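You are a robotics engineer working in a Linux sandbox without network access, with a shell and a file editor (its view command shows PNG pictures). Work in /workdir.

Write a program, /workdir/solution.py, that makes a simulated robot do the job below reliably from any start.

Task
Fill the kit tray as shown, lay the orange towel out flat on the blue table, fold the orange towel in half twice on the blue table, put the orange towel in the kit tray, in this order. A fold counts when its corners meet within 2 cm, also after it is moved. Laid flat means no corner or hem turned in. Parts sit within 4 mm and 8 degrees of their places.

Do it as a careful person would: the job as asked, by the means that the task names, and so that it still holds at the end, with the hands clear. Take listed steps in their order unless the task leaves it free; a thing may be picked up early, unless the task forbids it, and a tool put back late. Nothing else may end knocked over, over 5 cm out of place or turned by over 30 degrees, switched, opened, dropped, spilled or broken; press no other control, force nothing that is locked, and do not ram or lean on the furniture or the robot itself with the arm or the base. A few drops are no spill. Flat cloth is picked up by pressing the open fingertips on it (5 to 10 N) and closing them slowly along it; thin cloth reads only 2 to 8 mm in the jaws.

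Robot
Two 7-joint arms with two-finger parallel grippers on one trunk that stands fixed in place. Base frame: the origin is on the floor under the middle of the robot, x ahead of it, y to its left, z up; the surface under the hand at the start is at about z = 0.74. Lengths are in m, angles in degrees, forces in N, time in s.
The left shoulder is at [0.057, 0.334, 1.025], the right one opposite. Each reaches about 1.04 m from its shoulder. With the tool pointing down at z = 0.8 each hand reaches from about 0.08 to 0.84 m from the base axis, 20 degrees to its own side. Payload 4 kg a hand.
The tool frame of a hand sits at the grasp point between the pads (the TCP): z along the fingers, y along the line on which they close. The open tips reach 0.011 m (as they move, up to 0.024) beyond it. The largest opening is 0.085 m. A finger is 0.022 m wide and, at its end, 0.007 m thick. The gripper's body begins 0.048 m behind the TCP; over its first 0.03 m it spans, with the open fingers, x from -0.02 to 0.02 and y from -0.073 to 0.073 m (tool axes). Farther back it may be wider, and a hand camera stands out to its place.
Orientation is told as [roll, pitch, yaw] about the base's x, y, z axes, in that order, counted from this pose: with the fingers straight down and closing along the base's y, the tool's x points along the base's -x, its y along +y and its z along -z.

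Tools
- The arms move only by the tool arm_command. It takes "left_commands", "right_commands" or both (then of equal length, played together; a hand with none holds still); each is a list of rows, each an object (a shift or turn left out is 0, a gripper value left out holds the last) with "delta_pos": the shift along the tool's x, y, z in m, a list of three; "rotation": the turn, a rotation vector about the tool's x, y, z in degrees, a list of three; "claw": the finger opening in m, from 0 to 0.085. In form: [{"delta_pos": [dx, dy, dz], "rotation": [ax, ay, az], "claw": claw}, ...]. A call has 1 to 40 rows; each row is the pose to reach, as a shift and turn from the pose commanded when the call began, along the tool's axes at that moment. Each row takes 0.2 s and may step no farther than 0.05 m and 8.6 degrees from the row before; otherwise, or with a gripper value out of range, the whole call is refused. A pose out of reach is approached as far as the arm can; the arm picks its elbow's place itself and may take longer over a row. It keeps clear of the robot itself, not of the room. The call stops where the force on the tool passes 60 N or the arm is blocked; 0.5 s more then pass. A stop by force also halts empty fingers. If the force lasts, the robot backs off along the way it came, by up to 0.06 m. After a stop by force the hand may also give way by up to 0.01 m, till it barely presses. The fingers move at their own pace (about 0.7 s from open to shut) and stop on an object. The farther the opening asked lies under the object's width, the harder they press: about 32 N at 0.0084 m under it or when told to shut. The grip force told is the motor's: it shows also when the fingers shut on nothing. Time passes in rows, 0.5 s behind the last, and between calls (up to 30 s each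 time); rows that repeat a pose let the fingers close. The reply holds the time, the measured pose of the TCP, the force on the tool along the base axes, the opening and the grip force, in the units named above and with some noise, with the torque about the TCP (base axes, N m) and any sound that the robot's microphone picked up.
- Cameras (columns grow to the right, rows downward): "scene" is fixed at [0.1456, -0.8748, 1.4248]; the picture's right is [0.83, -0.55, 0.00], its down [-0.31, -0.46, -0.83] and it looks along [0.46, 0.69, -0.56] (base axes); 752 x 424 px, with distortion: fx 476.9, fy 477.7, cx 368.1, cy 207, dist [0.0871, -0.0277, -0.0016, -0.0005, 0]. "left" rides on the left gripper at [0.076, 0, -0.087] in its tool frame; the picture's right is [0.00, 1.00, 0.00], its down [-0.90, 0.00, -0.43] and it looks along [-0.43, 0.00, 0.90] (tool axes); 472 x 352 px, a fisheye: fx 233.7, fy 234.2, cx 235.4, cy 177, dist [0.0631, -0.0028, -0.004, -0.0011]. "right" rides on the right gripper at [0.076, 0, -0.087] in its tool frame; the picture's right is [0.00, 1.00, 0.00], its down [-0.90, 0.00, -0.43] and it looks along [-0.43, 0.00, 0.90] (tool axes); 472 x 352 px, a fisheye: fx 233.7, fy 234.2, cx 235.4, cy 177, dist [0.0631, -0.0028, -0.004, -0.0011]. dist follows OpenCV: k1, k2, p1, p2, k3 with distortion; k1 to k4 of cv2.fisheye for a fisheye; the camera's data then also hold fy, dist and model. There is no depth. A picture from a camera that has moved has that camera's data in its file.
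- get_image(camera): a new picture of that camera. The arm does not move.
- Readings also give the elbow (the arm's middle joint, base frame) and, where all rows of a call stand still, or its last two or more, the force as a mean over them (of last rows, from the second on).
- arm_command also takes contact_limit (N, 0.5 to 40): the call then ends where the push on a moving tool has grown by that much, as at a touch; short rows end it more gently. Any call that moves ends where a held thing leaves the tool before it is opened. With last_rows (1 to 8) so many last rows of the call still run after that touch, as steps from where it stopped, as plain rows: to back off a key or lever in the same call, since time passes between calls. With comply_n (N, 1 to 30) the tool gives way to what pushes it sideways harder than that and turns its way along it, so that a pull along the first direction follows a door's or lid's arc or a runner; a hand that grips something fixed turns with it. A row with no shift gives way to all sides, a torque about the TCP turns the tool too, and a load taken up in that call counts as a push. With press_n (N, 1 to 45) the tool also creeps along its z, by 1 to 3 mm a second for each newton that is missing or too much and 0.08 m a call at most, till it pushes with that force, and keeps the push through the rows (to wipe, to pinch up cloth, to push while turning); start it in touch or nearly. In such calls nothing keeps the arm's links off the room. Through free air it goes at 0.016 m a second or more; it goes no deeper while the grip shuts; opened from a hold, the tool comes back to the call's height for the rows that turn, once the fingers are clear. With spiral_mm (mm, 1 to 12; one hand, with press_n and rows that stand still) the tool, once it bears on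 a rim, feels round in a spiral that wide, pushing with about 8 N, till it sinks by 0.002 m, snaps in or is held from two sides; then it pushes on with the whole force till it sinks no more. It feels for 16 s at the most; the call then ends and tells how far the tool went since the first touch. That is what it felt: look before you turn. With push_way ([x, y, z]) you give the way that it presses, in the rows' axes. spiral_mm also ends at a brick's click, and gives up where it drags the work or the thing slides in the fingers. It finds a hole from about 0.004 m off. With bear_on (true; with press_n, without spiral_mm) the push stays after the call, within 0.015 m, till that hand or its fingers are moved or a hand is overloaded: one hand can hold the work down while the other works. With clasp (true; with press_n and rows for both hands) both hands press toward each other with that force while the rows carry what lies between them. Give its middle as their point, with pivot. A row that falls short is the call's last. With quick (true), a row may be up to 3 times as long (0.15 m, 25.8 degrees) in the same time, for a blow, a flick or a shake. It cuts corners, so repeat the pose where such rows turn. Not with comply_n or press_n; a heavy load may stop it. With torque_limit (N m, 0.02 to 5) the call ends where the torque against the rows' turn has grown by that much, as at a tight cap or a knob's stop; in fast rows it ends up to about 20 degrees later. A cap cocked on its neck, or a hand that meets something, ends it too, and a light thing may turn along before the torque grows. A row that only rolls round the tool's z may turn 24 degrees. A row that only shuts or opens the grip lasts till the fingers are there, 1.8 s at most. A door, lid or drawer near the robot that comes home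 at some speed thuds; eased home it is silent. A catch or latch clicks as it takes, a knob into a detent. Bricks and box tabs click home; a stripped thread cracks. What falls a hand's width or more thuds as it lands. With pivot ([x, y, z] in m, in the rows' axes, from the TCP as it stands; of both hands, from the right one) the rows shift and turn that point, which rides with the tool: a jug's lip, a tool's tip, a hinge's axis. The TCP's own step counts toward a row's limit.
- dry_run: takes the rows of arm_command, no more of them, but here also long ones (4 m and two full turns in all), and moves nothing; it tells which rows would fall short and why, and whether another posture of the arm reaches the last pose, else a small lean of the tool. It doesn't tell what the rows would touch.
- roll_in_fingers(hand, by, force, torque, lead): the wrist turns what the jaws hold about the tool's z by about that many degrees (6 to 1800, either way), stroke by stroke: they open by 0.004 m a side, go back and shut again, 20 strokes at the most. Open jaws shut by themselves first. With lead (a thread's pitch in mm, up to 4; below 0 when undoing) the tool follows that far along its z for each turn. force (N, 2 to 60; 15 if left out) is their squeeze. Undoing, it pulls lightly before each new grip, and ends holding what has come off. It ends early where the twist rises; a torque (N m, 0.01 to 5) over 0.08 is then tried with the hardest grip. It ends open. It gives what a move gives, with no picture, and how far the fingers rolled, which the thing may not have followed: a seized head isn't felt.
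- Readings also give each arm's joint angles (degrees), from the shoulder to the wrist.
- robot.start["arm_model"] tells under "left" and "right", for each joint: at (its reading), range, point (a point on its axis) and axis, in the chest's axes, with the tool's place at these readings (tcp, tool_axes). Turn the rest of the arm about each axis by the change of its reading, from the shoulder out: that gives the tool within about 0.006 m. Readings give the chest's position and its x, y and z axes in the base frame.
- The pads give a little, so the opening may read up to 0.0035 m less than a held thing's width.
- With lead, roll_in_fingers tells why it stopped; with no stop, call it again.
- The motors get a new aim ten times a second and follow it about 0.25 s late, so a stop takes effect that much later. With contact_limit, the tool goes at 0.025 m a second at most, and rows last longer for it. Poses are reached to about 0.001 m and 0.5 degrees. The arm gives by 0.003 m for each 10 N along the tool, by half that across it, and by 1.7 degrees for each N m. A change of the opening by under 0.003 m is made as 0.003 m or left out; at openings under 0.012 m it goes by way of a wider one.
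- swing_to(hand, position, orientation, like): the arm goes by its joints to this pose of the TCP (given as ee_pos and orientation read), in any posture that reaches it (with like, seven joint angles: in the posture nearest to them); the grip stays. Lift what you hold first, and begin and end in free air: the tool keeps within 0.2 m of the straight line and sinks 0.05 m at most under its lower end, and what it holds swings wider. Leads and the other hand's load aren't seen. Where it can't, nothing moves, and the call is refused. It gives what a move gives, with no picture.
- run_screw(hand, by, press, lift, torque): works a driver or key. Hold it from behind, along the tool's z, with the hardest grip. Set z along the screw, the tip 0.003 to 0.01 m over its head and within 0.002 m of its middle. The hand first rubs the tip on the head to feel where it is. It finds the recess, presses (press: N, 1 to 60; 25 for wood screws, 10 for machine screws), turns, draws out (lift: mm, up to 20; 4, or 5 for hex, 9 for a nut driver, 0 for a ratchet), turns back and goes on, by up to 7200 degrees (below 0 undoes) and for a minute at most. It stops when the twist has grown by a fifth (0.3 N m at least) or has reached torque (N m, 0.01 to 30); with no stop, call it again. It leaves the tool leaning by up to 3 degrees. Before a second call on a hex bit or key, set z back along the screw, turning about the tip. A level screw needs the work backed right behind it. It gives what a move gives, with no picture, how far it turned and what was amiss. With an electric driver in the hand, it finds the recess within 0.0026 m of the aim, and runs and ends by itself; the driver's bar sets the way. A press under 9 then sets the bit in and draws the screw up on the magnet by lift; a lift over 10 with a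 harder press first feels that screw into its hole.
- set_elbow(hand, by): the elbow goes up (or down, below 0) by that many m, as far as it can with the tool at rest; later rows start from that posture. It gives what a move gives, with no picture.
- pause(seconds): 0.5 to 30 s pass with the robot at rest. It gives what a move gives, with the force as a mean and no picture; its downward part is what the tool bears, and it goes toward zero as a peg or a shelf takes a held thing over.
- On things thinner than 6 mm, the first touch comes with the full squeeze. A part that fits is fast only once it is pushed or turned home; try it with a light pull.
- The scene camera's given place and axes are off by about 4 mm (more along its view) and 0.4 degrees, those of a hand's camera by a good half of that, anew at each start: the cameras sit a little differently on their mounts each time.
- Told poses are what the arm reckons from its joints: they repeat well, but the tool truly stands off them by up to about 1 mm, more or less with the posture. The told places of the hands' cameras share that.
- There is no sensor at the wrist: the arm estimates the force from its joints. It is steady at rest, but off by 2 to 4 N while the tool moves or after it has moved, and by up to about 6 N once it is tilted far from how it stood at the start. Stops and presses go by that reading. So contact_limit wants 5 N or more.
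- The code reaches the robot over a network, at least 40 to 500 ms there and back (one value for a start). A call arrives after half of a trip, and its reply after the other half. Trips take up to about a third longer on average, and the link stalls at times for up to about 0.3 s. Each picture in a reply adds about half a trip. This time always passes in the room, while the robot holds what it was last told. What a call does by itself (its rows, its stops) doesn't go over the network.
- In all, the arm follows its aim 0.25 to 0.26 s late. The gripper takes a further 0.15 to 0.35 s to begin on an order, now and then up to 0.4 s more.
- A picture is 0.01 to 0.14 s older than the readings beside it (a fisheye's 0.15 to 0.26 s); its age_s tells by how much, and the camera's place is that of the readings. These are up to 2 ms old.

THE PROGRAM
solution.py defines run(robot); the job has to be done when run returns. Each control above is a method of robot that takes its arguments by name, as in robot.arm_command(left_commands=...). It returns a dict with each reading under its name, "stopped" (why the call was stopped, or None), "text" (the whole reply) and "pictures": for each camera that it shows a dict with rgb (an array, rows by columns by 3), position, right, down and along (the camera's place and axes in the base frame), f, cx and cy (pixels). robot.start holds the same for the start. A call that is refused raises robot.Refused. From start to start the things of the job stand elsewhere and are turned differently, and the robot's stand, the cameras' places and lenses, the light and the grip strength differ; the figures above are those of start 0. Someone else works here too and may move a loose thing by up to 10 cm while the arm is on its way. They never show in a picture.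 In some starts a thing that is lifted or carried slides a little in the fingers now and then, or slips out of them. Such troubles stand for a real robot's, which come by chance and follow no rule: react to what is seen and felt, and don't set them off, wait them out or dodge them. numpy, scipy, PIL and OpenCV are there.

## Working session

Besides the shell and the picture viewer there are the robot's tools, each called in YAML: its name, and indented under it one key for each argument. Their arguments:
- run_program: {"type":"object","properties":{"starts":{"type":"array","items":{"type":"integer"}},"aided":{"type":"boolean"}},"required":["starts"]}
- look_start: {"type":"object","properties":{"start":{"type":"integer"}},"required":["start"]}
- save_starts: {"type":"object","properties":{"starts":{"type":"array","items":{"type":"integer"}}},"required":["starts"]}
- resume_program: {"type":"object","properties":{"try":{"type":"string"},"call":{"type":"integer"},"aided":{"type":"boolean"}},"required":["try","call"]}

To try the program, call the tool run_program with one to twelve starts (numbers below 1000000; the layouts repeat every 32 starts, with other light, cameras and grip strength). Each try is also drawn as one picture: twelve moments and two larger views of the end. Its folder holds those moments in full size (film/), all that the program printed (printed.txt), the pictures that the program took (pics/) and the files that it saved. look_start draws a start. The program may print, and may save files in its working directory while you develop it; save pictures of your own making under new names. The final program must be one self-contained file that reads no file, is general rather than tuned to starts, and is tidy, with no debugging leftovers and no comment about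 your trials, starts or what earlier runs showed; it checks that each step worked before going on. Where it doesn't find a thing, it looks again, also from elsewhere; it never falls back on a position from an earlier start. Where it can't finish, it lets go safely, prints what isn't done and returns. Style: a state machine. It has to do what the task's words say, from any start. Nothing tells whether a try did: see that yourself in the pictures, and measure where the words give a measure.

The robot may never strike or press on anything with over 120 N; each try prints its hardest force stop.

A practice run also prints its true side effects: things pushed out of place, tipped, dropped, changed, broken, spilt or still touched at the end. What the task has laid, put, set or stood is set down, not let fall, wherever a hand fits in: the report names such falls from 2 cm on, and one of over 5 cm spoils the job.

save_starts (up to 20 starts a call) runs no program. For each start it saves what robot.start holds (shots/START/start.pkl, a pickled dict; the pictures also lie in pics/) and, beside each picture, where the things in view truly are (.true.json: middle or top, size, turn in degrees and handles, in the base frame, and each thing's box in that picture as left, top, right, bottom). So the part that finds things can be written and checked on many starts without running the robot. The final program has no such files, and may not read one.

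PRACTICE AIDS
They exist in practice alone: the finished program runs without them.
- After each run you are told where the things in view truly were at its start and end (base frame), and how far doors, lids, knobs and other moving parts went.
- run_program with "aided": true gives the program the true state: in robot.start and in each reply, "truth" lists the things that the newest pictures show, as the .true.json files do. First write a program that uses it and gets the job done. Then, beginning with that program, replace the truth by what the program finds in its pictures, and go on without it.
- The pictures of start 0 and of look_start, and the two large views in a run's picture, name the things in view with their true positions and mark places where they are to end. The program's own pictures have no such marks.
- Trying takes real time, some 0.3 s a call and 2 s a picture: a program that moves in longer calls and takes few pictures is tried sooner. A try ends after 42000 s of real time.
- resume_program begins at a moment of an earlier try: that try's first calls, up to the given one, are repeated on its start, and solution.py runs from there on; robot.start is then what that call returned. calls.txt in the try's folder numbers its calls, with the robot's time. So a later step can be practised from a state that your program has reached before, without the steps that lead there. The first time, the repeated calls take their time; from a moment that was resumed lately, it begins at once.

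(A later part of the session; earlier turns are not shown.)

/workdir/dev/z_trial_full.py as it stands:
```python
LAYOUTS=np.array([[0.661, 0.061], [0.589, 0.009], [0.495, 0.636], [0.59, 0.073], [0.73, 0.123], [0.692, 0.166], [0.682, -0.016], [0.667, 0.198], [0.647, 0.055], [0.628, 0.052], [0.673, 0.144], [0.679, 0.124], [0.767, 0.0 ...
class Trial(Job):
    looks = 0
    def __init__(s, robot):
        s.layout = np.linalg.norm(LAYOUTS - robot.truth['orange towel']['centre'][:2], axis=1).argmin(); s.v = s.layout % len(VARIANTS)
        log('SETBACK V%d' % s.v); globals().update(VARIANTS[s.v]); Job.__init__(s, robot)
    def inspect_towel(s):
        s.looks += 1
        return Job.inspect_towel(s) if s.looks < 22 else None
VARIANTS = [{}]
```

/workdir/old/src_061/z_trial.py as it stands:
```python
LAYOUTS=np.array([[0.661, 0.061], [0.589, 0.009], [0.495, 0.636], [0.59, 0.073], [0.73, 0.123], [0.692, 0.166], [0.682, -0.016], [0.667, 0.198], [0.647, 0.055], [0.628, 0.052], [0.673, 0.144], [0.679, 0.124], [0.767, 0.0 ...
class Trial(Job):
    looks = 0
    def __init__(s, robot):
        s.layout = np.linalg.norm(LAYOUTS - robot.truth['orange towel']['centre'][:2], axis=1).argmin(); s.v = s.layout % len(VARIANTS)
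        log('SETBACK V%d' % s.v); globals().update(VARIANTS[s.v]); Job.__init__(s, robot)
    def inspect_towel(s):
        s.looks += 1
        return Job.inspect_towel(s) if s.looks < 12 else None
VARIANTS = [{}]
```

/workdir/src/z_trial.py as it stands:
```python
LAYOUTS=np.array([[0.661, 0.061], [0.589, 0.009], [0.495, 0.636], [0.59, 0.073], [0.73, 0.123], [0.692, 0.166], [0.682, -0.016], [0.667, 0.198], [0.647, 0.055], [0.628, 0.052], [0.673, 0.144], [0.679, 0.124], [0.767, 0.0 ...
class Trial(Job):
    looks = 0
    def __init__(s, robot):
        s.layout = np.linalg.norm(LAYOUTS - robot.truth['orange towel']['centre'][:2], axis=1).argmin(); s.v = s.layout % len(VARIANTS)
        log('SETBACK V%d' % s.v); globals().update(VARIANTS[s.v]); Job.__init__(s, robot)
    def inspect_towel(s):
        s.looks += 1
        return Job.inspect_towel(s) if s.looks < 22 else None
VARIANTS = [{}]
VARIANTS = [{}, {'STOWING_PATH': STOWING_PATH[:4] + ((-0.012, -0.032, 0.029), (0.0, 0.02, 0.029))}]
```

```bash
cd /workdir && cat final.py && cp dev/z_trial_full.py src/z_trial.py && python3 final.py && wc solution.py && sed -n 1,380p solution.py
```

```text
import glob,re
s=''.join(open(f).read() for f in sorted(glob.glob('src/[a-y]_*.py')))
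s=''.join(l for l in s.splitlines(True) if not re.match(r'\s*(log|check_tray|check_part|check_towel|check_glance)\(',l))
s=s[:s.index('def run(robot):')]+'def run(robot):\n    Job(robot).run()\n'
s=re.sub(r'\n+(# -{60,} [^\n]*)\n',r'\n\n\n\1\n',s)
open('solution.py','w').write(s); compile(s,'solution.py','exec')
print(len(s.splitlines()),'lines; long:',[i+1 for i,l in enumerate(s.splitlines()) if len(l)>120])
1956 lines; long: []
 1956 10627 95555 solution.py
import copy
import itertools
from dataclasses import dataclass, replace
from functools import cached_property, lru_cache

import cv2
import numpy as np
from scipy import ndimage
from scipy.optimize import least_squares
from scipy.sparse import csr_matrix
from scipy.sparse.csgraph import dijkstra
from scipy.spatial import cKDTree
from scipy.spatial.transform import Rotation


# ---------------------------------------------------------------- geometry

HANDS = ("left", "right")
SIDE = {"left": 1.0, "right": -1.0}
SHOULDER = {hand: np.array([0.057, 0.334 * SIDE[hand], 1.025]) for hand in HANDS}
UPPER_ARM, FOREARM, WRIST_BEHIND_TCP = 0.42, 0.314, 0.31
WRIST_REACH = 0.718
OPEN = 0.085
TABLE_Z = 0.74
UP = np.array([0.0, 0.0, 1.0])


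class Setback(Exception):
    """A step did not work out; the state machine looks again and retries."""


def unit(angle):
    """The level unit vector with this azimuth (degrees)."""
    return np.array([np.cos(np.radians(angle)), np.sin(np.radians(angle)), 0.0])


def azimuth(v):
    return float(np.degrees(np.arctan2(v[1], v[0])))


def wrap(angle, period=360.0):
    return (angle + period / 2) % period - period / 2


def at_height(p, z):
    return np.array([p[0], p[1], z])


def flat_distance(a, b):
    return float(np.hypot(a[0] - b[0], a[1] - b[1]))


def nearer_hand(point):
    return min(HANDS, key=lambda hand: flat_distance(point, SHOULDER[hand]))


def tip_length(width):
    """How far the fingertips stand beyond the TCP at this opening."""
    return np.sqrt(0.0575 ** 2 - (width / 2 - 0.0055) ** 2) - 0.033


def box_points(x, y, z, spacing=0.008):
    """Points that fill a box, given by its ranges."""
    ticks = [np.linspace(a, b, int(abs(b - a) / spacing) + 2) for a, b in (x, y, z)]
    return np.stack(np.meshgrid(*ticks), -1).reshape(-1, 3)


def finger_boxes(width):
    """The pads and links of both fingers in the tool frame."""
    tip, half = tip_length(width), width / 2
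    pieces = [(0.011, half, half + 0.007, tip - 0.040, tip),
              (0.008, half, half + 0.012, tip - 0.040, tip - 0.007),
              (0.014, half, half + 0.016, tip - 0.046, tip - 0.038),
              (0.017, half, half + 0.034, tip - 0.070, tip - 0.046)]
    return [box_points((-x, x), (side * inner, side * outer), (back, front), 0.01)
            for x, inner, outer, back, front in pieces for side in (1, -1)]


@lru_cache
def hand_points(width):
    """The whole hand with its camera and wrist, in the tool frame."""
    return np.vstack(finger_boxes(width) + [
        box_points((-0.020, 0.020), (-0.073, 0.073), (-0.078, -0.048), 0.016),
        box_points((-0.040, 0.040), (-0.045, 0.045), (-0.140, -0.078), 0.02),
        box_points((-0.062, 0.100), (-0.030, 0.030), (-0.140, -0.078), 0.02),
        box_points((-0.045, 0.045), (-0.045, 0.045), (-0.350, -0.140), 0.05)])


@dataclass(frozen=True)
class Pose:
    """A TCP pose. head: azimuth of the camera's side of the hand; tilt: how far the
    fingers point that way; roll: a turn about that level direction."""
    p: np.ndarray
    head: float
    tilt: float = 0.0
    roll: float = 0.0

    @cached_property
    def axes(self):
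        turn = Rotation.from_euler("ZXY", [self.head + 180, -self.roll, self.tilt], degrees=True)
        return turn.as_matrix() * [-1, 1, -1]

    @classmethod
    def of_tips(cls, point, head, tilt=0.0, roll=0.0, width=0.0):
        """The pose that has the middle of the fingertips at the point."""
        pose = cls(np.asarray(point, float), head, tilt, roll)
        return pose.shifted(-pose.axes[:, 2] * tip_length(width))

    @classmethod
    def of_camera(cls, point, head, tilt):
        """The pose that has the hand camera at the point; tilt 25 looks straight down."""
        pose = cls(np.asarray(point, float), head, tilt)
        return pose.shifted(-pose.axes @ [0.076, 0.0, -0.087])

    @classmethod
    def of_turn(cls, point, turn):
        """From the rotation that the robot's orientation readings describe."""
        yaw, roll, tilt = turn.as_euler("ZXY", degrees=True)
        return cls(np.asarray(point, float), wrap(yaw - 180), tilt, -roll)

    def leaning(self, toward, angle):
        """Swung about the shut fingertips, so that they point that much more toward an azimuth."""
        swing = Rotation.from_rotvec(angle * unit(toward - 90), degrees=True)
        return Pose.of_turn(self.tips() + swing.apply(self.p - self.tips()),
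                            swing * Rotation.from_matrix(self.axes * [-1, 1, -1]))

    def tips(self, width=0.0):
        return self.p + self.axes[:, 2] * tip_length(width)

    def shifted(self, by):
        return replace(self, p=self.p + by)

    def raised_to(self, z):
        return replace(self, p=at_height(self.p, max(z, self.p[2])))


def wrist_turn(hand, pose):
    """How far the hand is turned from the middle of its last joint's range."""
    return wrap(pose.head - azimuth(pose.p - SHOULDER[hand]))


def in_reach(hand, pose):
    """Whether the arm gets there with its elbow up and ahead of the shoulder, and its wrist within range."""
    wrist = pose.p - WRIST_BEHIND_TCP * pose.axes[:, 2] - SHOULDER[hand]
    span = np.linalg.norm(wrist)
    if not 0.28 < span < WRIST_REACH or np.linalg.norm(wrist - UP * UPPER_ARM) < FOREARM + 0.03:
        return False
    rise = np.arcsin(wrist[2] / span) - np.arccos((span ** 2 + FOREARM ** 2 - UPPER_ARM ** 2) / (2 * span * FOREARM))
    forearm = np.cos(rise) * unit(azimuth(wrist)) + np.sin(rise) * UP
    return abs(wrist_turn(hand, pose)) < 140 and forearm @ pose.axes[:, 2] > np.cos(np.radians(114))


def within_reach(hand, pose):
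    """The pose, leaning about the fingertips no more than the arm's reach asks.
    A plain tilt is preferred, as it keeps both fingertips level."""
    away = azimuth(pose.p - SHOULDER[hand])
    choices = (pose.leaning(*swing) for lean in sorted(range(-60, 104, 4), key=abs)
               for swing in ((pose.head, np.clip(lean, -32, 32)), (away, lean / 1.5)))
    return next((choice for choice in choices if in_reach(hand, choice)), pose)


def reaching(hand, tips, head):
    """The most upright pose that has the shut fingertips at a point."""
    return within_reach(hand, Pose.of_tips(tips, wrap(head)))


# ---------------------------------------------------------------- arms

class Arms:
    """Moves both arms through poses given in the base frame."""

    def __init__(self, robot):
        self.robot = robot
        self.reading = robot.pause(seconds=0.5)

    def pose(self, hand):
        turn = Rotation.from_euler("xyz", self.reading[hand + "_orientation"], degrees=True)
        return Pose.of_turn(self.reading[hand + "_ee_pos"], turn)

    def width(self, hand):
        return self.reading[hand + "_width"]

    def follow(self, paths, step=0.045, claw=None, **options):
        """Takes each hand through its list of poses, in step with the other hand.
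        Returns why the move was stopped, or None."""
        rows = self._interpolate(paths, step)
        count = len(next(iter(rows.values())))
        for first in range(0, count, 40):
            commands = {hand + "_commands": self._relative(hand, poses[first:first + 40], claw)
                        for hand, poses in rows.items()}
            self.reading = self.robot.arm_command(**commands, **options)
            if self.reading["stopped"]:
                return self.reading["stopped"]
            if any(np.linalg.norm(self.pose(hand).p - poses[:first + 40][-1].p) > 0.02
                   for hand, poses in rows.items()):
                return "out of reach"
        return None

    def move(self, paths, **options):
        """As follow, for moves that have to arrive."""
        stopped = self.follow(paths, **options)
        if stopped:
            raise Setback(f"a move ended early ({stopped})")

    def stay(self, hands, claws, **options):
        """Rows without a shift, one for each finger opening (None keeps it)."""
        rows = [{} if claw is None else {"claw": float(claw)} for claw in claws]
        rows = [dict(row, delta_pos=[0.0, 0.0, 0.0]) for row in rows]
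        self.reading = self.robot.arm_command(**{hand + "_commands": rows for hand in hands}, **options)

    def work_one_finger(self, still, start, end, **options):
        """Changes the opening slowly, and shifts each hand so that the finger toward its azimuth stays put."""
        def shift(hand, wider):
            axes = self.pose(hand).axes
            return (max(wider, 0) * abs(axes[2, 1]) * UP - wider * unit(still[hand])) / 2 @ axes

        claws = np.linspace(start, end, int(abs(end - start) / 0.004) + 1)
        orders = [float(claw) if claw > 0.006 else 0.0 for claw in [*claws[1:], end, end]]
        commands = {hand + "_commands": [{"claw": order, "delta_pos": shift(hand, before - start).tolist()}
                                         for before, order in zip([*claws, end], orders)]
                    for hand in still}
        self.reading = self.robot.arm_command(**commands, **options)

    def is_bent_back(self, hand):
        return self.reading[hand + "_joint angles"][1] < -10

    def is_twisted(self, hand):
        joints = self.reading[hand + "_joint angles"]
        return self.is_bent_back(hand) or abs(joints[2]) > 40 or joints[3] < 0 or abs(joints[4]) > 100

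    def unwind(self, hand, pose):
        """Goes to the pose by the joints, into the plain elbow-up posture."""
        like = [-SIDE[hand] * azimuth(pose.p - SHOULDER[hand]), 15, 0, 95, 0, 50, 0]
        self.reading = self.robot.swing_to(hand=hand, position=pose.p.tolist(), like=like,
                                           orientation=[0.0, pose.tilt, wrap(pose.head + 180)])

    def _interpolate(self, paths, step):
        def numbers(hand, pose):
            head = azimuth(pose.p - SHOULDER[hand]) + wrist_turn(hand, pose)
            return [*pose.p, head, pose.tilt, pose.roll]

        knots = np.array([[numbers(hand, pose) for pose in [self.pose(hand), *path]]
                          for hand, path in paths.items()])
        rows = []
        for a, b in zip(knots.swapaxes(0, 1), knots.swapaxes(0, 1)[1:]):
            shift = np.linalg.norm((b - a)[:, :3], axis=1).max()
            turn = np.linalg.norm((b - a)[:, 3:], axis=1).max()
            n = int(max(shift / step, turn / 7.0)) + 1
            rows += [a + (b - a) * (i + 1) / n for i in range(n)]
        return {hand: [Pose(row[k, :3], *row[k, 3:]) for row in rows] for k, hand in enumerate(paths)}

    def _relative(self, hand, poses, claw):
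        start = self.pose(hand)
        back = start.axes.T
        grip = {} if claw is None else {"claw": float(claw)}
        return [{"delta_pos": (back @ (pose.p - start.p)).tolist(),
                 "rotation": Rotation.from_matrix(back @ pose.axes).as_rotvec(degrees=True).tolist(),
                 **grip} for pose in poses]


# ---------------------------------------------------------------- pictures

UNSEEN, OTHER, TABLE, DARK, GREY, LIGHT, BLUISH, PURPLE, BLUE, GREEN, YELLOW, RED, ORANGE = range(13)
TABLE_COLOUR = np.float32([0.45, 0.61, 0.79])


def classify(rgb):
    """Colour classes of a picture that is balanced on the table's blue."""
    hue, sat, value = cv2.split(cv2.cvtColor(rgb, cv2.COLOR_RGB2HSV))
    coloured = sat * value > 0.07
    grey = ~coloured | (value < 0.22) | (sat < 0.31 + 0.25 * np.maximum(0, 0.7 - value))
    amid_cloth = cv2.blur(np.float32(~grey & (hue < 85)), (51, 51))  # in strong light the towel turns yellowish
    yellow_from = 65 - 40 * sat + 12 * np.maximum(0, amid_cloth - 0.25)
    rules = [(BLUE, coloured & (abs(hue - 217) < 14) & (sat > 0.70 - 0.1 * value)),
             (TABLE, ~grey & (hue > 195) & (hue < 217)),
             (BLUISH, ~grey & (hue >= 217) & (hue <= 231)),
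             (PURPLE, coloured & (abs(hue - 262) < 31) & (sat > 0.31)),
             (GREEN, coloured & (abs(hue - 145) < 45) & (sat > 0.25)),
             (RED, coloured & (abs(wrap(hue + 12)) < 20) & (sat > 0.45)),
             (YELLOW, coloured & (hue > yellow_from) & (hue < 85) & (sat > 0.25)),
             (ORANGE, coloured & (hue > 8) & (hue <= yellow_from) & (sat > 0.25)),
             (DARK, grey & (value < 0.3)),
             (GREY, grey & (value < 0.62)),
             (LIGHT, grey)]
    return np.select([mask for _, mask in rules], [label for label, _ in rules], OTHER).astype(np.uint8)


def largest_blob(mask):
    labels, count = ndimage.label(mask)
    return labels == 1 + np.argmax(np.bincount(labels.ravel())[1:]) if count else mask


def convex_fill(canvas, pixels, value):
    hull = cv2.convexHull(np.round(np.clip(pixels, -1e4, 1e4) * 16).astype(np.int32))
    cv2.fillConvexPoly(canvas, hull, value, shift=4)


def climb(score, start, steps, halvings):
    """Pattern search for the greatest score. Returns the place and its score."""
    place, steps = np.array(start, float), np.array(steps, float)
    best = score(place)
    for _ in range(halvings):
        for _ in range(12):
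            before = best
            for move in np.vstack([np.diag(steps), -np.diag(steps)]):
                if move.any() and (value := score(place + move)) > best:
                    place, best = place + move, value
            if best == before:
                break
        steps /= 2
    return place, best


class View:
    """One picture of a hand camera, with its geometry and colour classes."""

    def __init__(self, picture, pose, width):
        self.pose, self.width = pose, width
        self.position = np.array(picture["position"])
        self.axes = np.array([picture[name] for name in ("right", "down", "along")])
        self.focus = np.array([picture["f"], picture["fy"]])
        self.centre = np.array([picture["cx"], picture["cy"]])
        self.lens = np.poly1d([*picture["dist"][::-1], 1.0])
        rgb = cv2.GaussianBlur(np.asarray(picture["rgb"], np.float32) / 255, (0, 0), 0.6)
        self.rgb = rgb * self._balance(rgb)
        self.labels = classify(self.rgb)
        self._blank_hand()

    def remounted(self, mount_error):
        """The same picture, with the camera shifted and turned on its mount."""
        view = copy.copy(self)
        view.position = self.position + self.pose.axes @ mount_error[:3]
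        view.axes = Rotation.from_rotvec(self.pose.axes @ mount_error[3:], degrees=True).apply(self.axes)
        return view

    def project(self, points):
        d = (np.asarray(points) - self.position) @ self.axes.T
        across = np.hypot(d[..., 0], d[..., 1]) + 1e-12
        angle = np.minimum(np.arctan2(across, d[..., 2]), 1.5)
        return d[..., :2] * (angle * self.lens(angle ** 2) / across)[..., None] * self.focus + self.centre

    def on_plane(self, pixels, z):
        """Where the rays through these pixels meet a level plane."""
        d = (np.asarray(pixels, float) - self.centre) / self.focus
        bent = np.linalg.norm(d, axis=-1, keepdims=True) + 1e-12
        angles = np.linspace(0, 1.5, 300)
        angle = np.interp(bent, angles * self.lens(angles ** 2), angles)
        ray = np.concatenate([d / bent * np.sin(angle), np.cos(angle)], -1) @ self.axes
        return self.position + ray * (z - self.position[2]) / np.minimum(ray[..., 2:], -1e-3)

    def sample(self, image, points, interpolation=cv2.INTER_LINEAR):
        """The image's values at a two-dimensional array of points."""
        return cv2.remap(image, self.project(points).astype(np.float32), None, interpolation)

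    def labels_at(self, points):
        return self.sample(self.labels, points, cv2.INTER_NEAREST)

    @staticmethod
    def _balance(rgb):
        hue, sat, value = cv2.split(cv2.cvtColor(rgb, cv2.COLOR_RGB2HSV))
        table = (abs(hue - 205) < 25) & (sat > 0.12) & (value > 0.35)
        if table.sum() < 500:
            return np.ones(3, np.float32)
        chroma = sat * value
        table &= chroma > 0.75 * np.percentile(chroma[table], 80)
        return TABLE_COLOUR / np.median(rgb[table], axis=0)

    def _blank_hand(self):
        hidden = np.zeros_like(self.labels)
        for box in finger_boxes(self.width):
            convex_fill(hidden, self.project(self.pose.p + box @ self.pose.axes.T), 1)
        rows, columns = np.indices(hidden.shape)
        right, down = (columns - self.centre[0]) / self.focus[0], (rows - self.centre[1]) / self.focus[1]
        hidden[(np.hypot(right, down) > 1.18) | (down > 0.58) | ((down > 0.4) & (abs(right) > 0.4))] = 1
        self.labels[cv2.dilate(hidden, np.ones((7, 7), np.uint8)) > 0] = UNSEEN


# ---------------------------------------------------------------- table and tray

@dataclass(frozen=True)
```

```bash
cd /workdir && ls runs/089_start195 | head -20; cp solution.py old/solution_090.py; cp -r src old/src_090
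```

```text
calls.txt
film
film.png
log.txt
pics
printed.txt
solution.py
views.pkl
```

run_program:
  starts: [207,208,209,210,211,212,213,214,215,216,217,218]

```text
start 207: the program ran to its end; ended at 798 s after 338 calls; force stops 0; side effects: none; picture: runs/090_start207/film.png
truly, at the start (base frame, m): gloss bottle middle [0.513, 0.045, 0.798], turned 87.0 degrees; rain repellent bottle middle [0.501, 0.458, 0.783], turned -32.0 degrees; scent vial middle [0.589, 0.422, 0.773], turned -170.0 degrees; wax pot middle [0.491, 0.214, 0.764], turned 89.0 degrees; applicator block middle [0.698, 0.484, 0.766], turned -35.0 degrees; orange towel middle [0.671, 0.072, 0.76], its own corners [[0.719, 0.143, 0.744], [0.756, 0.001, 0.744], [0.656, -0.064, 0.743], [0.579, 0.229, 0.743]], 36% lying open; blue table top [0.794, -0.06, 0.74], turned -90.0 degrees; kit tray top [0.595, -0.395, 0.744], turned -90.0 degrees
truly, at the end (base frame, m): gloss bottle middle [0.752, -0.299, 0.806], turned 41.0 degrees; rain repellent bottle middle [0.752, -0.345, 0.791], turned -55.0 degrees; scent vial middle [0.751, -0.388, 0.781], turned -178.0 degrees; wax pot middle [0.752, -0.438, 0.772], turned -16.0 degrees; applicator block middle [0.751, -0.496, 0.774], turned 90.0 degrees; orange towel middle [0.59, -0.378, 0.756], its own corners [[0.667, -0.45, 0.762], [0.668, -0.443, 0.747], [0.672, -0.445, 0.751], [0.667, -0.462, 0.747]], 27% lying open; blue table top [0.794, -0.06, 0.74], turned -90.0 degrees; kit tray top [0.595, -0.395, 0.744], turned -90.0 degrees; wheel nut middle [0.54, -1.0, 0.755], turned -90.0 degrees; folded t-shirt middle [0.665, 0.928, 0.769], turned -89.0 degrees; folded t-shirt middle [0.661, 0.918, 0.749], turned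 -91.0 degrees; wheel nut middle [0.635, -0.99, 0.755], turned -90.0 degrees
Done: the tray is filled, and the towel lies folded in it.

start 208: the program ran to its end; ended at 856 s after 392 calls; force stops 0; side effects: none; picture: runs/090_start208/film.png
truly, at the start (base frame, m): gloss bottle middle [0.517, 0.497, 0.798], turned -119.0 degrees; rain repellent bottle middle [0.601, 0.395, 0.783], turned -161.0 degrees; scent vial middle [0.721, 0.452, 0.773], turned -92.0 degrees; wax pot middle [0.7, 0.385, 0.764], turned -12.0 degrees; applicator block middle [0.495, 0.307, 0.766], turned 150.0 degrees; orange towel middle [0.719, 0.194, 0.76], its own corners [[0.757, 0.282, 0.744], [0.819, 0.148, 0.746], [0.757, 0.075, 0.743], [0.593, 0.315, 0.743]], 35% lying open; blue table top [0.794, -0.01, 0.74], turned -90.0 degrees; kit tray top [0.595, -0.345, 0.744], turned -90.0 degrees
truly, at the end (base frame, m): gloss bottle middle [0.753, -0.246, 0.806], turned -179.0 degrees; rain repellent bottle middle [0.753, -0.295, 0.791], turned -168.0 degrees; scent vial middle [0.753, -0.335, 0.781], turned -114.0 degrees; wax pot middle [0.753, -0.388, 0.772], turned -139.0 degrees; applicator block middle [0.754, -0.444, 0.774], turned 90.0 degrees; orange towel middle [0.59, -0.328, 0.756], its own corners [[0.673, -0.399, 0.767], [0.658, -0.398, 0.747], [0.668, -0.41, 0.747], [0.667, -0.416, 0.75]], 27% lying open; blue table top [0.794, -0.01, 0.74], turned -90.0 degrees; kit tray top [0.596, -0.344, 0.744], turned -90.0 degrees; wheel nut middle [0.54, -0.95, 0.755], turned -90.0 degrees; wheel nut middle [0.635, -0.94, 0.755], turned -90.0 degrees; folded t-shirt middle [0.665, 0.978, 0.769], turned -89.0 degrees
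Setback in shake_out: the fingers missed a layer of the towel
Done: the tray is filled, and the towel lies folded in it.

start 209: the program ran to its end; ended at 965 s after 395 calls; force stops 0; side effects: none; picture: runs/090_start209/film.png
truly, at the start (base frame, m): gloss bottle middle [0.651, 0.308, 0.798], turned -83.0 degrees; rain repellent bottle middle [0.529, 0.196, 0.783], turned 178.0 degrees; scent vial middle [0.717, 0.123, 0.773], turned -160.0 degrees; wax pot middle [0.503, 0.105, 0.764], turned -97.0 degrees; applicator block middle [0.739, 0.393, 0.766], turned -135.0 degrees; orange towel middle [0.706, -0.001, 0.76], its own corners [[0.722, 0.058, 0.743], [0.811, -0.032, 0.748], [0.75, -0.125, 0.743], [0.57, 0.11, 0.743]], 35% lying open; blue table top [0.794, -0.16, 0.74], turned -90.0 degrees; kit tray top [0.595, -0.495, 0.744], turned -90.0 degrees
truly, at the end (base frame, m): gloss bottle middle [0.756, -0.404, 0.806], turned -130.0 degrees; rain repellent bottle middle [0.754, -0.453, 0.791], turned -172.0 degrees; scent vial middle [0.753, -0.494, 0.781], turned 102.0 degrees; wax pot middle [0.752, -0.545, 0.772], turned 157.0 degrees; applicator block middle [0.75, -0.6, 0.774], turned 88.0 degrees; orange towel middle [0.597, -0.485, 0.756], its own corners [[0.672, -0.56, 0.747], [0.68, -0.555, 0.767], [0.67, -0.57, 0.754], [0.671, -0.571, 0.747]], 27% lying open; blue table top [0.794, -0.16, 0.74], turned -90.0 degrees; kit tray top [0.596, -0.496, 0.744], turned -92.0 degrees; folded t-shirt middle [0.665, 0.828, 0.769], turned -89.0 degrees; folded t-shirt middle [0.661, 0.818, 0.749], turned -91.0 degrees
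Setback in insert_part: the scent vial does not go into its pocket
Setback in spread_towel: a move ended early (stopped in row 33 (right hand): the held thing left the tool; the commanded pose is now the measured one)
Done: the tray is filled, and the towel lies folded in it.

start 210: the program ran to its end; ended at 785 s after 356 calls; force stops 0; side effects: none; picture: runs/090_start210/film.png
truly, at the start (base frame, m): gloss bottle middle [0.488, 0.161, 0.798], turned 3.0 degrees; rain repellent bottle middle [0.457, 0.005, 0.783], turned 8.0 degrees; scent vial middle [0.707, 0.235, 0.773], turned 18.0 degrees; wax pot middle [0.713, 0.159, 0.764], turned 24.0 degrees; applicator block middle [0.434, 0.297, 0.766], turned 177.0 degrees; orange towel middle [0.607, -0.036, 0.76], its own corners [[0.657, 0.05, 0.745], [0.707, -0.083, 0.745], [0.635, -0.171, 0.758], [0.482, 0.088, 0.743]], 36% lying open; blue table top [0.744, -0.21, 0.74], turned -90.0 degrees; kit tray top [0.545, -0.545, 0.744], turned -90.0 degrees; kit tray middle [0.58, -0.545, 0.756], turned -90.0 degrees
truly, at the end (base frame, m): gloss bottle middle [0.703, -0.45, 0.806], turned -57.0 degrees; rain repellent bottle middle [0.703, -0.499, 0.791], turned -112.0 degrees; scent vial middle [0.703, -0.539, 0.781], turned -139.0 degrees; wax pot middle [0.702, -0.592, 0.772], turned 39.0 degrees; applicator block middle [0.702, -0.647, 0.774], turned 90.0 degrees; orange towel middle [0.545, -0.539, 0.756], its own corners [[0.628, -0.595, 0.747], [0.633, -0.598, 0.765], [0.632, -0.613, 0.753], [0.633, -0.614, 0.747]], 27% lying open; blue table top [0.744, -0.21, 0.74], turned -90.0 degrees; kit tray top [0.545, -0.546, 0.744], turned -90.0 degrees; folded t-shirt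 middle [0.615, 0.778, 0.769], turned -89.0 degrees; folded t-shirt middle [0.611, 0.768, 0.749], turned -91.0 degrees
Setback in spread_towel: a move ended early (stopped in row 16 (left hand): the held thing left the tool; the commanded pose is now the measured one)
Done: the tray is filled, and the towel lies folded in it.

start 211: the program ran to its end; ended at 1128 s after 479 calls; force stops 0; side effects: none; picture: runs/090_start211/film.png
truly, at the start (base frame, m): gloss bottle middle [0.495, 0.375, 0.798], turned 127.0 degrees; rain repellent bottle middle [0.503, 0.475, 0.783], turned 171.0 degrees; scent vial middle [0.714, 0.417, 0.773], turned -12.0 degrees; wax pot middle [0.62, 0.416, 0.764], turned -41.0 degrees; applicator block middle [0.485, 0.053, 0.766], turned -54.0 degrees; orange towel middle [0.625, 0.18, 0.76], its own corners [[0.665, 0.256, 0.743], [0.72, 0.123, 0.746], [0.622, 0.044, 0.743], [0.524, 0.33, 0.743]], 36% lying open; blue table top [0.744, -0.01, 0.74], turned -90.0 degrees; kit tray top [0.545, -0.345, 0.744], turned -90.0 degrees; kit tray middle [0.58, -0.345, 0.756], turned -90.0 degrees
truly, at the end (base frame, m): gloss bottle middle [0.713, -0.253, 0.806], turned 79.0 degrees; rain repellent bottle middle [0.723, -0.298, 0.791], turned 167.0 degrees; scent vial middle [0.731, -0.338, 0.781], turned 77.0 degrees; wax pot middle [0.743, -0.389, 0.772], turned -175.0 degrees; applicator block middle [0.755, -0.444, 0.774], turned 102.0 degrees; orange towel middle [0.578, -0.375, 0.756], its own corners [[0.67, -0.419, 0.769], [0.673, -0.425, 0.747], [0.673, -0.434, 0.749], [0.674, -0.434, 0.755]], 26% lying open; blue table top [0.744, -0.01, 0.74], turned -90.0 degrees; kit tray top [0.58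, -0.38, 0.744], turned -78.0 degrees; wheel nut middle [0.49, -0.95, 0.755], turned -90.0 degrees; wheel nut middle [0.585, -0.94, 0.755], turned -90.0 degrees
Setback in carry_part: a move ended early (stopped in row 7 (left hand): the held thing left the tool; the commanded pose is now the measured one)
Setback in carry_part: a move ended early (stopped in row 26 (right hand): the held thing left the tool; the commanded pose is now the measured one)
Setback in insert_part: the tray has moved
Done: the tray is filled, and the towel lies folded in it.

start 212: the program ran to its end; ended at 731 s after 338 calls; force stops 0; side effects: none; picture: runs/090_start212/film.png
truly, at the start (base frame, m): gloss bottle middle [0.525, 0.296, 0.798], turned 134.0 degrees; rain repellent bottle middle [0.483, 0.167, 0.783], turned -44.0 degrees; scent vial middle [0.743, 0.309, 0.773], turned 57.0 degrees; wax pot middle [0.52, 0.467, 0.764], turned 48.0 degrees; applicator block middle [0.644, 0.341, 0.766], turned 132.0 degrees; orange towel middle [0.712, 0.057, 0.759], its own corners [[0.752, 0.111, 0.743], [0.792, -0.021, 0.744], [0.706, -0.078, 0.754], [0.628, 0.207, 0.743]], 35% lying open; blue table top [0.794, -0.11, 0.74], turned -90.0 degrees; kit tray top [0.595, -0.445, 0.744], turned -90.0 degrees
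truly, at the end (base frame, m): gloss bottle middle [0.753, -0.347, 0.806], turned 74.0 degrees; rain repellent bottle middle [0.753, -0.394, 0.791], turned -14.0 degrees; scent vial middle [0.753, -0.435, 0.781], turned -86.0 degrees; wax pot middle [0.753, -0.487, 0.772], turned -95.0 degrees; applicator block middle [0.753, -0.544, 0.774], turned -90.0 degrees; orange towel middle [0.595, -0.434, 0.755], its own corners [[0.675, -0.504, 0.767], [0.672, -0.498, 0.747], [0.676, -0.515, 0.747], [0.678, -0.517, 0.752]], 26% lying open; blue table top [0.794, -0.11, 0.74], turned -90.0 degrees; kit tray top [0.596, -0.443, 0.744], turned -90.0 degrees; folded t-shirt middle [0.665, 0.878, 0.769], turned -89.0 degrees; folded t-shirt middle [0.661, 0.868, 0.749], turned -91.0 degrees; wheel nut middle [0.54, -1.05, 0.755], turned -90.0 degrees
Done: the tray is filled, and the towel lies folded in it.

start 213: the program ran to its end; ended at 1115 s after 514 calls; force stops 0; side effects: none; picture: runs/090_start213/film.png
truly, at the start (base frame, m): gloss bottle middle [0.413, 0.459, 0.798], turned -123.0 degrees; rain repellent bottle middle [0.799, 0.456, 0.783], turned -136.0 degrees; scent vial middle [0.615, 0.501, 0.773], turned -89.0 degrees; wax pot middle [0.441, 0.196, 0.764], turned -108.0 degrees; applicator block middle [0.554, 0.516, 0.766], turned 6.0 degrees; orange towel middle [0.649, 0.238, 0.759], its own corners [[0.712, 0.306, 0.745], [0.726, 0.159, 0.743], [0.618, 0.103, 0.757], [0.581, 0.401, 0.743]], 36% lying open; blue table top [0.744, 0.04, 0.74], turned -90.0 degrees; kit tray top [0.545, -0.295, 0.744], turned -90.0 degrees
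truly, at the end (base frame, m): gloss bottle middle [0.702, -0.2, 0.806], turned 101.0 degrees; rain repellent bottle middle [0.701, -0.249, 0.791], turned -146.0 degrees; scent vial middle [0.701, -0.288, 0.781], turned -80.0 degrees; wax pot middle [0.701, -0.34, 0.772], turned 111.0 degrees; applicator block middle [0.701, -0.396, 0.774], turned -90.0 degrees; orange towel middle [0.544, -0.288, 0.756], its own corners [[0.622, -0.357, 0.767], [0.625, -0.36, 0.747], [0.622, -0.368, 0.747], [0.623, -0.369, 0.753]], 26% lying open; blue table top [0.744, 0.04, 0.74], turned -90.0 degrees; kit tray top [0.545, -0.296, 0.744], turned -90.0 degrees; wheel nut middle [0.49, -0.9, 0.755], turned -90.0 degrees; wheel nut middle [0.585, -0.89, 0.755], turned -90.0 degrees; folded t-shirt middle [0.615, 1.028, 0.769], turned -89.0 degrees; folded t-shirt middle [0.611, 1.018, 0.749], turned -91.0 degrees
Setback in carry_part: a move ended early (stopped in row 13 (left hand): the held thing left the tool; the commanded pose is now the measured one)
Setback in carry_part: a move ended early (stopped in row 19 (right hand): the held thing left the tool; the commanded pose is now the measured one)
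Setback in carry_part: a move ended early (stopped in row 14 (right hand): the held thing left the tool; the commanded pose is now the measured one)
Setback in carry_part: a move ended early (stopped in row 29 (right hand): the held thing left the tool; the commanded pose is now the measured one)
Setback in carry_part: a move ended early (stopped in row 17 (right hand): the held thing left the tool; the commanded pose is now the measured one)
Done: the tray is filled, and the towel lies folded in it.

start 214: the program ran to its end; ended at 754 s after 313 calls; force stops 0; side effects: none; picture: runs/090_start214/film.png
truly, at the start (base frame, m): gloss bottle middle [0.564, 0.503, 0.798], turned 42.0 degrees; rain repellent bottle middle [0.431, 0.039, 0.783], turned -162.0 degrees; scent vial middle [0.722, 0.331, 0.773], turned 173.0 degrees; wax pot middle [0.441, 0.295, 0.764], turned 84.0 degrees; applicator block middle [0.435, 0.13, 0.766], turned 73.0 degrees; orange towel middle [0.661, 0.164, 0.759], its own corners [[0.724, 0.226, 0.743], [0.72, 0.072, 0.743], [0.623, 0.039, 0.743], [0.618, 0.335, 0.743]], 36% lying open; blue table top [0.744, -0.06, 0.74], turned -90.0 degrees; kit tray top [0.545, -0.395, 0.744], turned -90.0 degrees; kit tray middle [0.58, -0.395, 0.756], turned -90.0 degrees
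truly, at the end (base frame, m): gloss bottle middle [0.703, -0.3, 0.806], turned -19.0 degrees; rain repellent bottle middle [0.702, -0.348, 0.791], turned 63.0 degrees; scent vial middle [0.702, -0.389, 0.781], turned 16.0 degrees; wax pot middle [0.702, -0.44, 0.772], turned -37.0 degrees; applicator block middle [0.702, -0.496, 0.774], turned -90.0 degrees; orange towel middle [0.544, -0.389, 0.756], its own corners [[0.626, -0.455, 0.768], [0.625, -0.456, 0.747], [0.625, -0.465, 0.747], [0.626, -0.466, 0.753]], 26% lying open; blue table top [0.744, -0.06, 0.74], turned -90.0 degrees; kit tray top [0.545, -0.396, 0.744], turned -90.0 degrees; wheel nut middle [0.49, -1.0, 0.755], turned -90.0 degrees; wheel nut middle [0.585, -0.99, 0.755], turned -90.0 degrees
Done: the tray is filled, and the towel lies folded in it.

start 215: the program ran to its end; ended at 875 s after 392 calls; force stops 0; side effects: none; picture: runs/090_start215/film.png
truly, at the start (base frame, m): gloss bottle middle [0.514, 0.444, 0.798], turned 134.0 degrees; rain repellent bottle middle [0.441, 0.14, 0.783], turned 80.0 degrees; scent vial middle [0.749, 0.282, 0.773], turned 19.0 degrees; wax pot middle [0.445, 0.034, 0.764], turned -64.0 degrees; applicator block middle [0.513, 0.298, 0.766], turned 84.0 degrees; orange towel middle [0.616, 0.044, 0.76], its own corners [[0.663, 0.132, 0.743], [0.714, -0.007, 0.745], [0.637, -0.095, 0.76], [0.492, 0.169, 0.743]], 36% lying open; blue table top [0.744, -0.11, 0.74], turned -90.0 degrees; kit tray top [0.545, -0.445, 0.744], turned -90.0 degrees; kit tray middle [0.58, -0.445, 0.756], turned -90.0 degrees
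truly, at the end (base frame, m): gloss bottle middle [0.703, -0.346, 0.806], turned 75.0 degrees; rain repellent bottle middle [0.703, -0.394, 0.791], turned 113.0 degrees; scent vial middle [0.702, -0.434, 0.781], turned -146.0 degrees; wax pot middle [0.703, -0.487, 0.772], turned -145.0 degrees; applicator block middle [0.703, -0.544, 0.774], turned -90.0 degrees; orange towel middle [0.546, -0.432, 0.756], its own corners [[0.623, -0.506, 0.766], [0.621, -0.498, 0.747], [0.621, -0.517, 0.747], [0.624, -0.517, 0.752]], 26% lying open; blue table top [0.744, -0.11, 0.74], turned -90.0 degrees; kit tray top [0.545, -0.444, 0.744], turned -90.0 degrees; folded t-shirt middle [0.615, 0.878, 0.769], turned -89.0 degrees; folded t-shirt middle [0.611, 0.868, 0.749], turned -91.0 degrees; wheel nut middle [0.49, -1.05, 0.755], turned -90.0 degrees; wheel nut middle [0.585, -1.04, 0.755], turned -90.0 degrees
Setback in carry_part: a move ended early (stopped in row 6 (right hand): the held thing left the tool; the commanded pose is now the measured one)
Setback in carry_part: a move ended early (stopped in row 28 (right hand): the held thing left the tool; the commanded pose is now the measured one)
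Done: the tray is filled, and the towel lies folded in it.

start 216: the program ran to its end; ended at 739 s after 344 calls; force stops 0; side effects: none; picture: runs/090_start216/film.png
truly, at the start (base frame, m): gloss bottle middle [0.407, 0.291, 0.798], turned 96.0 degrees; rain repellent bottle middle [0.626, 0.417, 0.783], turned 86.0 degrees; scent vial middle [0.423, 0.41, 0.773], turned -96.0 degrees; wax pot middle [0.444, 0.22, 0.764], turned -79.0 degrees; applicator block middle [0.731, 0.197, 0.766], turned 101.0 degrees; orange towel middle [0.668, 0.114, 0.759], its own corners [[0.709, 0.177, 0.743], [0.752, 0.041, 0.743], [0.653, -0.019, 0.743], [0.564, 0.273, 0.743]], 39% lying open; blue table top [0.744, -0.11, 0.74], turned -90.0 degrees; kit tray top [0.545, -0.445, 0.744], turned -90.0 degrees
truly, at the end (base frame, m): gloss bottle middle [0.702, -0.349, 0.806], turned 36.0 degrees; rain repellent bottle middle [0.702, -0.398, 0.791], turned -102.0 degrees; scent vial middle [0.702, -0.438, 0.781], turned -66.0 degrees; wax pot middle [0.702, -0.49, 0.772], turned 155.0 degrees; applicator block middle [0.703, -0.546, 0.774], turned -90.0 degrees; orange towel middle [0.543, -0.438, 0.756], its own corners [[0.626, -0.504, 0.767], [0.626, -0.501, 0.747], [0.627, -0.513, 0.747], [0.631, -0.51, 0.752]], 27% lying open; blue table top [0.744, -0.11, 0.74], turned -90.0 degrees; kit tray top [0.545, -0.446, 0.744], turned -90.0 degrees; wheel nut middle [0.49, -1.05, 0.755], turned -90.0 degrees; wheel nut middle [0.585, -1.04, 0.755], turned -90.0 degrees
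Setback in pick_part: the applicator block has moved
Done: the tray is filled, and the towel lies folded in it.

start 217: the program ran to its end; ended at 894 s after 381 calls; force stops 0; side effects: none; picture: runs/090_start217/film.png
truly, at the start (base frame, m): gloss bottle middle [0.427, 0.054, 0.798], turned 81.0 degrees; rain repellent bottle middle [0.698, 0.248, 0.783], turned 53.0 degrees; scent vial middle [0.5, 0.331, 0.773], turned 112.0 degrees; wax pot middle [0.461, 0.197, 0.764], turned -92.0 degrees; applicator block middle [0.625, 0.281, 0.766], turned 77.0 degrees; orange towel middle [0.609, 0.004, 0.76], its own corners [[0.646, 0.087, 0.745], [0.71, -0.039, 0.747], [0.64, -0.121, 0.743], [0.486, 0.13, 0.743]], 35% lying open; blue table top [0.744, -0.16, 0.74], turned -90.0 degrees; kit tray top [0.545, -0.495, 0.744], turned -90.0 degrees
truly, at the end (base frame, m): gloss bottle middle [0.704, -0.403, 0.806], turned 36.0 degrees; rain repellent bottle middle [0.704, -0.45, 0.791], turned 51.0 degrees; scent vial middle [0.704, -0.491, 0.781], turned 127.0 degrees; wax pot middle [0.703, -0.544, 0.772], turned 149.0 degrees; applicator block middle [0.702, -0.599, 0.774], turned -90.0 degrees; orange towel middle [0.546, -0.49, 0.756], its own corners [[0.625, -0.561, 0.765], [0.626, -0.554, 0.747], [0.628, -0.571, 0.747], [0.629, -0.572, 0.752]], 26% lying open; blue table top [0.744, -0.16, 0.74], turned -90.0 degrees; kit tray top [0.546, -0.498, 0.744], turned -90.0 degrees; folded t-shirt middle [0.615, 0.828, 0.769], turned -89.0 degrees; folded t-shirt middle [0.611, 0.818, 0.749], turned -91.0 degrees; wheel nut middle [0.49, -1.1, 0.755], turned -90.0 degrees
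Setback in carry_part: a move ended early (stopped in row 23 (right hand): the held thing left the tool; the commanded pose is now the measured one)
Setback in insert_part: the wax pot does not go into its pocket
Done: the tray is filled, and the towel lies folded in it.

start 218: the program ran to its end; ended at 1056 s after 567 calls; force stops 0; side effects: none; picture: runs/090_start218/film.png
truly, at the start (base frame, m): gloss bottle middle [0.648, 0.336, 0.798], turned 19.0 degrees; rain repellent bottle middle [0.733, 0.221, 0.783], turned -126.0 degrees; scent vial middle [0.492, 0.215, 0.773], turned -178.0 degrees; wax pot middle [0.548, 0.293, 0.764], turned 170.0 degrees; applicator block middle [0.718, 0.338, 0.766], turned 46.0 degrees; orange towel middle [0.739, 0.081, 0.759], its own corners [[0.779, 0.163, 0.743], [0.833, 0.027, 0.749], [0.762, -0.043, 0.743], [0.625, 0.218, 0.743]], 35% lying open; blue table top [0.844, -0.11, 0.74], turned -90.0 degrees; kit tray top [0.645, -0.445, 0.744], turned -90.0 degrees
truly, at the end (base frame, m): gloss bottle middle [0.802, -0.348, 0.806], turned -26.0 degrees; rain repellent bottle middle [0.802, -0.395, 0.791], turned -130.0 degrees; scent vial middle [0.802, -0.438, 0.781], turned -177.0 degrees; wax pot middle [0.702, -0.363, 0.768], turned 146.0 degrees; applicator block middle [0.718, 0.338, 0.766], turned 46.0 degrees; orange towel middle [0.739, 0.081, 0.759], its own corners [[0.779, 0.163, 0.743], [0.833, 0.027, 0.749], [0.762, -0.043, 0.743], [0.625, 0.218, 0.743]], 35% lying open; blue table top [0.844, -0.11, 0.74], turned -90.0 degrees; kit tray top [0.645, -0.445, 0.744], turned -90.0 degrees; folded t-shirt middle [0.715, 0.878, 0.769], turned -89.0 degrees; folded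 t-shirt middle [0.711, 0.868, 0.749], turned -91.0 degrees
Setback in carry_part: a move ended early (stopped in row 16 (right hand): the held thing left the tool; the commanded pose is now the measured one)
Setback in carry_part: a move ended early (stopped in row 33 (right hand): the held thing left the tool; the commanded pose is now the measured one)
Setback in survey: the wax pot is not in sight
Setback in survey: the wax pot is not in sight
Setback in survey: the wax pot is not in sight
Setback in pick_part: the wax pot has moved
Setback in survey: the wax pot is not in sight
Setback in survey: the wax pot is not in sight
Setback in survey: the wax pot is not in sight
Setback in survey: the wax pot is not in sight
Setback in survey: the wax pot is not in sight
Setback in pick_part: the wax pot has moved
Setback in survey: the wax pot is not in sight
Setback in survey: the wax pot is not in sight
Setback in survey: the wax pot is not in sight
Setback in survey: the wax pot is not in sight
Setback in pick_part: the wax pot has moved
Setback in survey: the wax pot is not in sight
Setback in survey: the wax pot is not in sight
Setback in survey: the wax pot is not in sight
Setback in survey: the wax pot is not in sight
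Setback in pick_part: the wax pot has moved
Setback in survey: the wax pot is not in sight
Setback in pick_part: the wax pot has moved
Setback in survey: the wax pot is not in sight
Setback in survey: the wax pot is not in sight
Setback in survey: the wax pot is not in sight
Setback in survey: the wax pot is not in sight
Setback in survey: the wax pot is not in sight
Setback in survey: the wax pot is not in sight
Setback in survey: the wax pot is not in sight
Setback in survey: the wax pot is not in sight
Setback in pick_part: the wax pot has moved
Not done: put the wax pot into its pocket; put the applicator block into its pocket; lay the towel out flat; fold the towel twice; put the towel into the tray.
```

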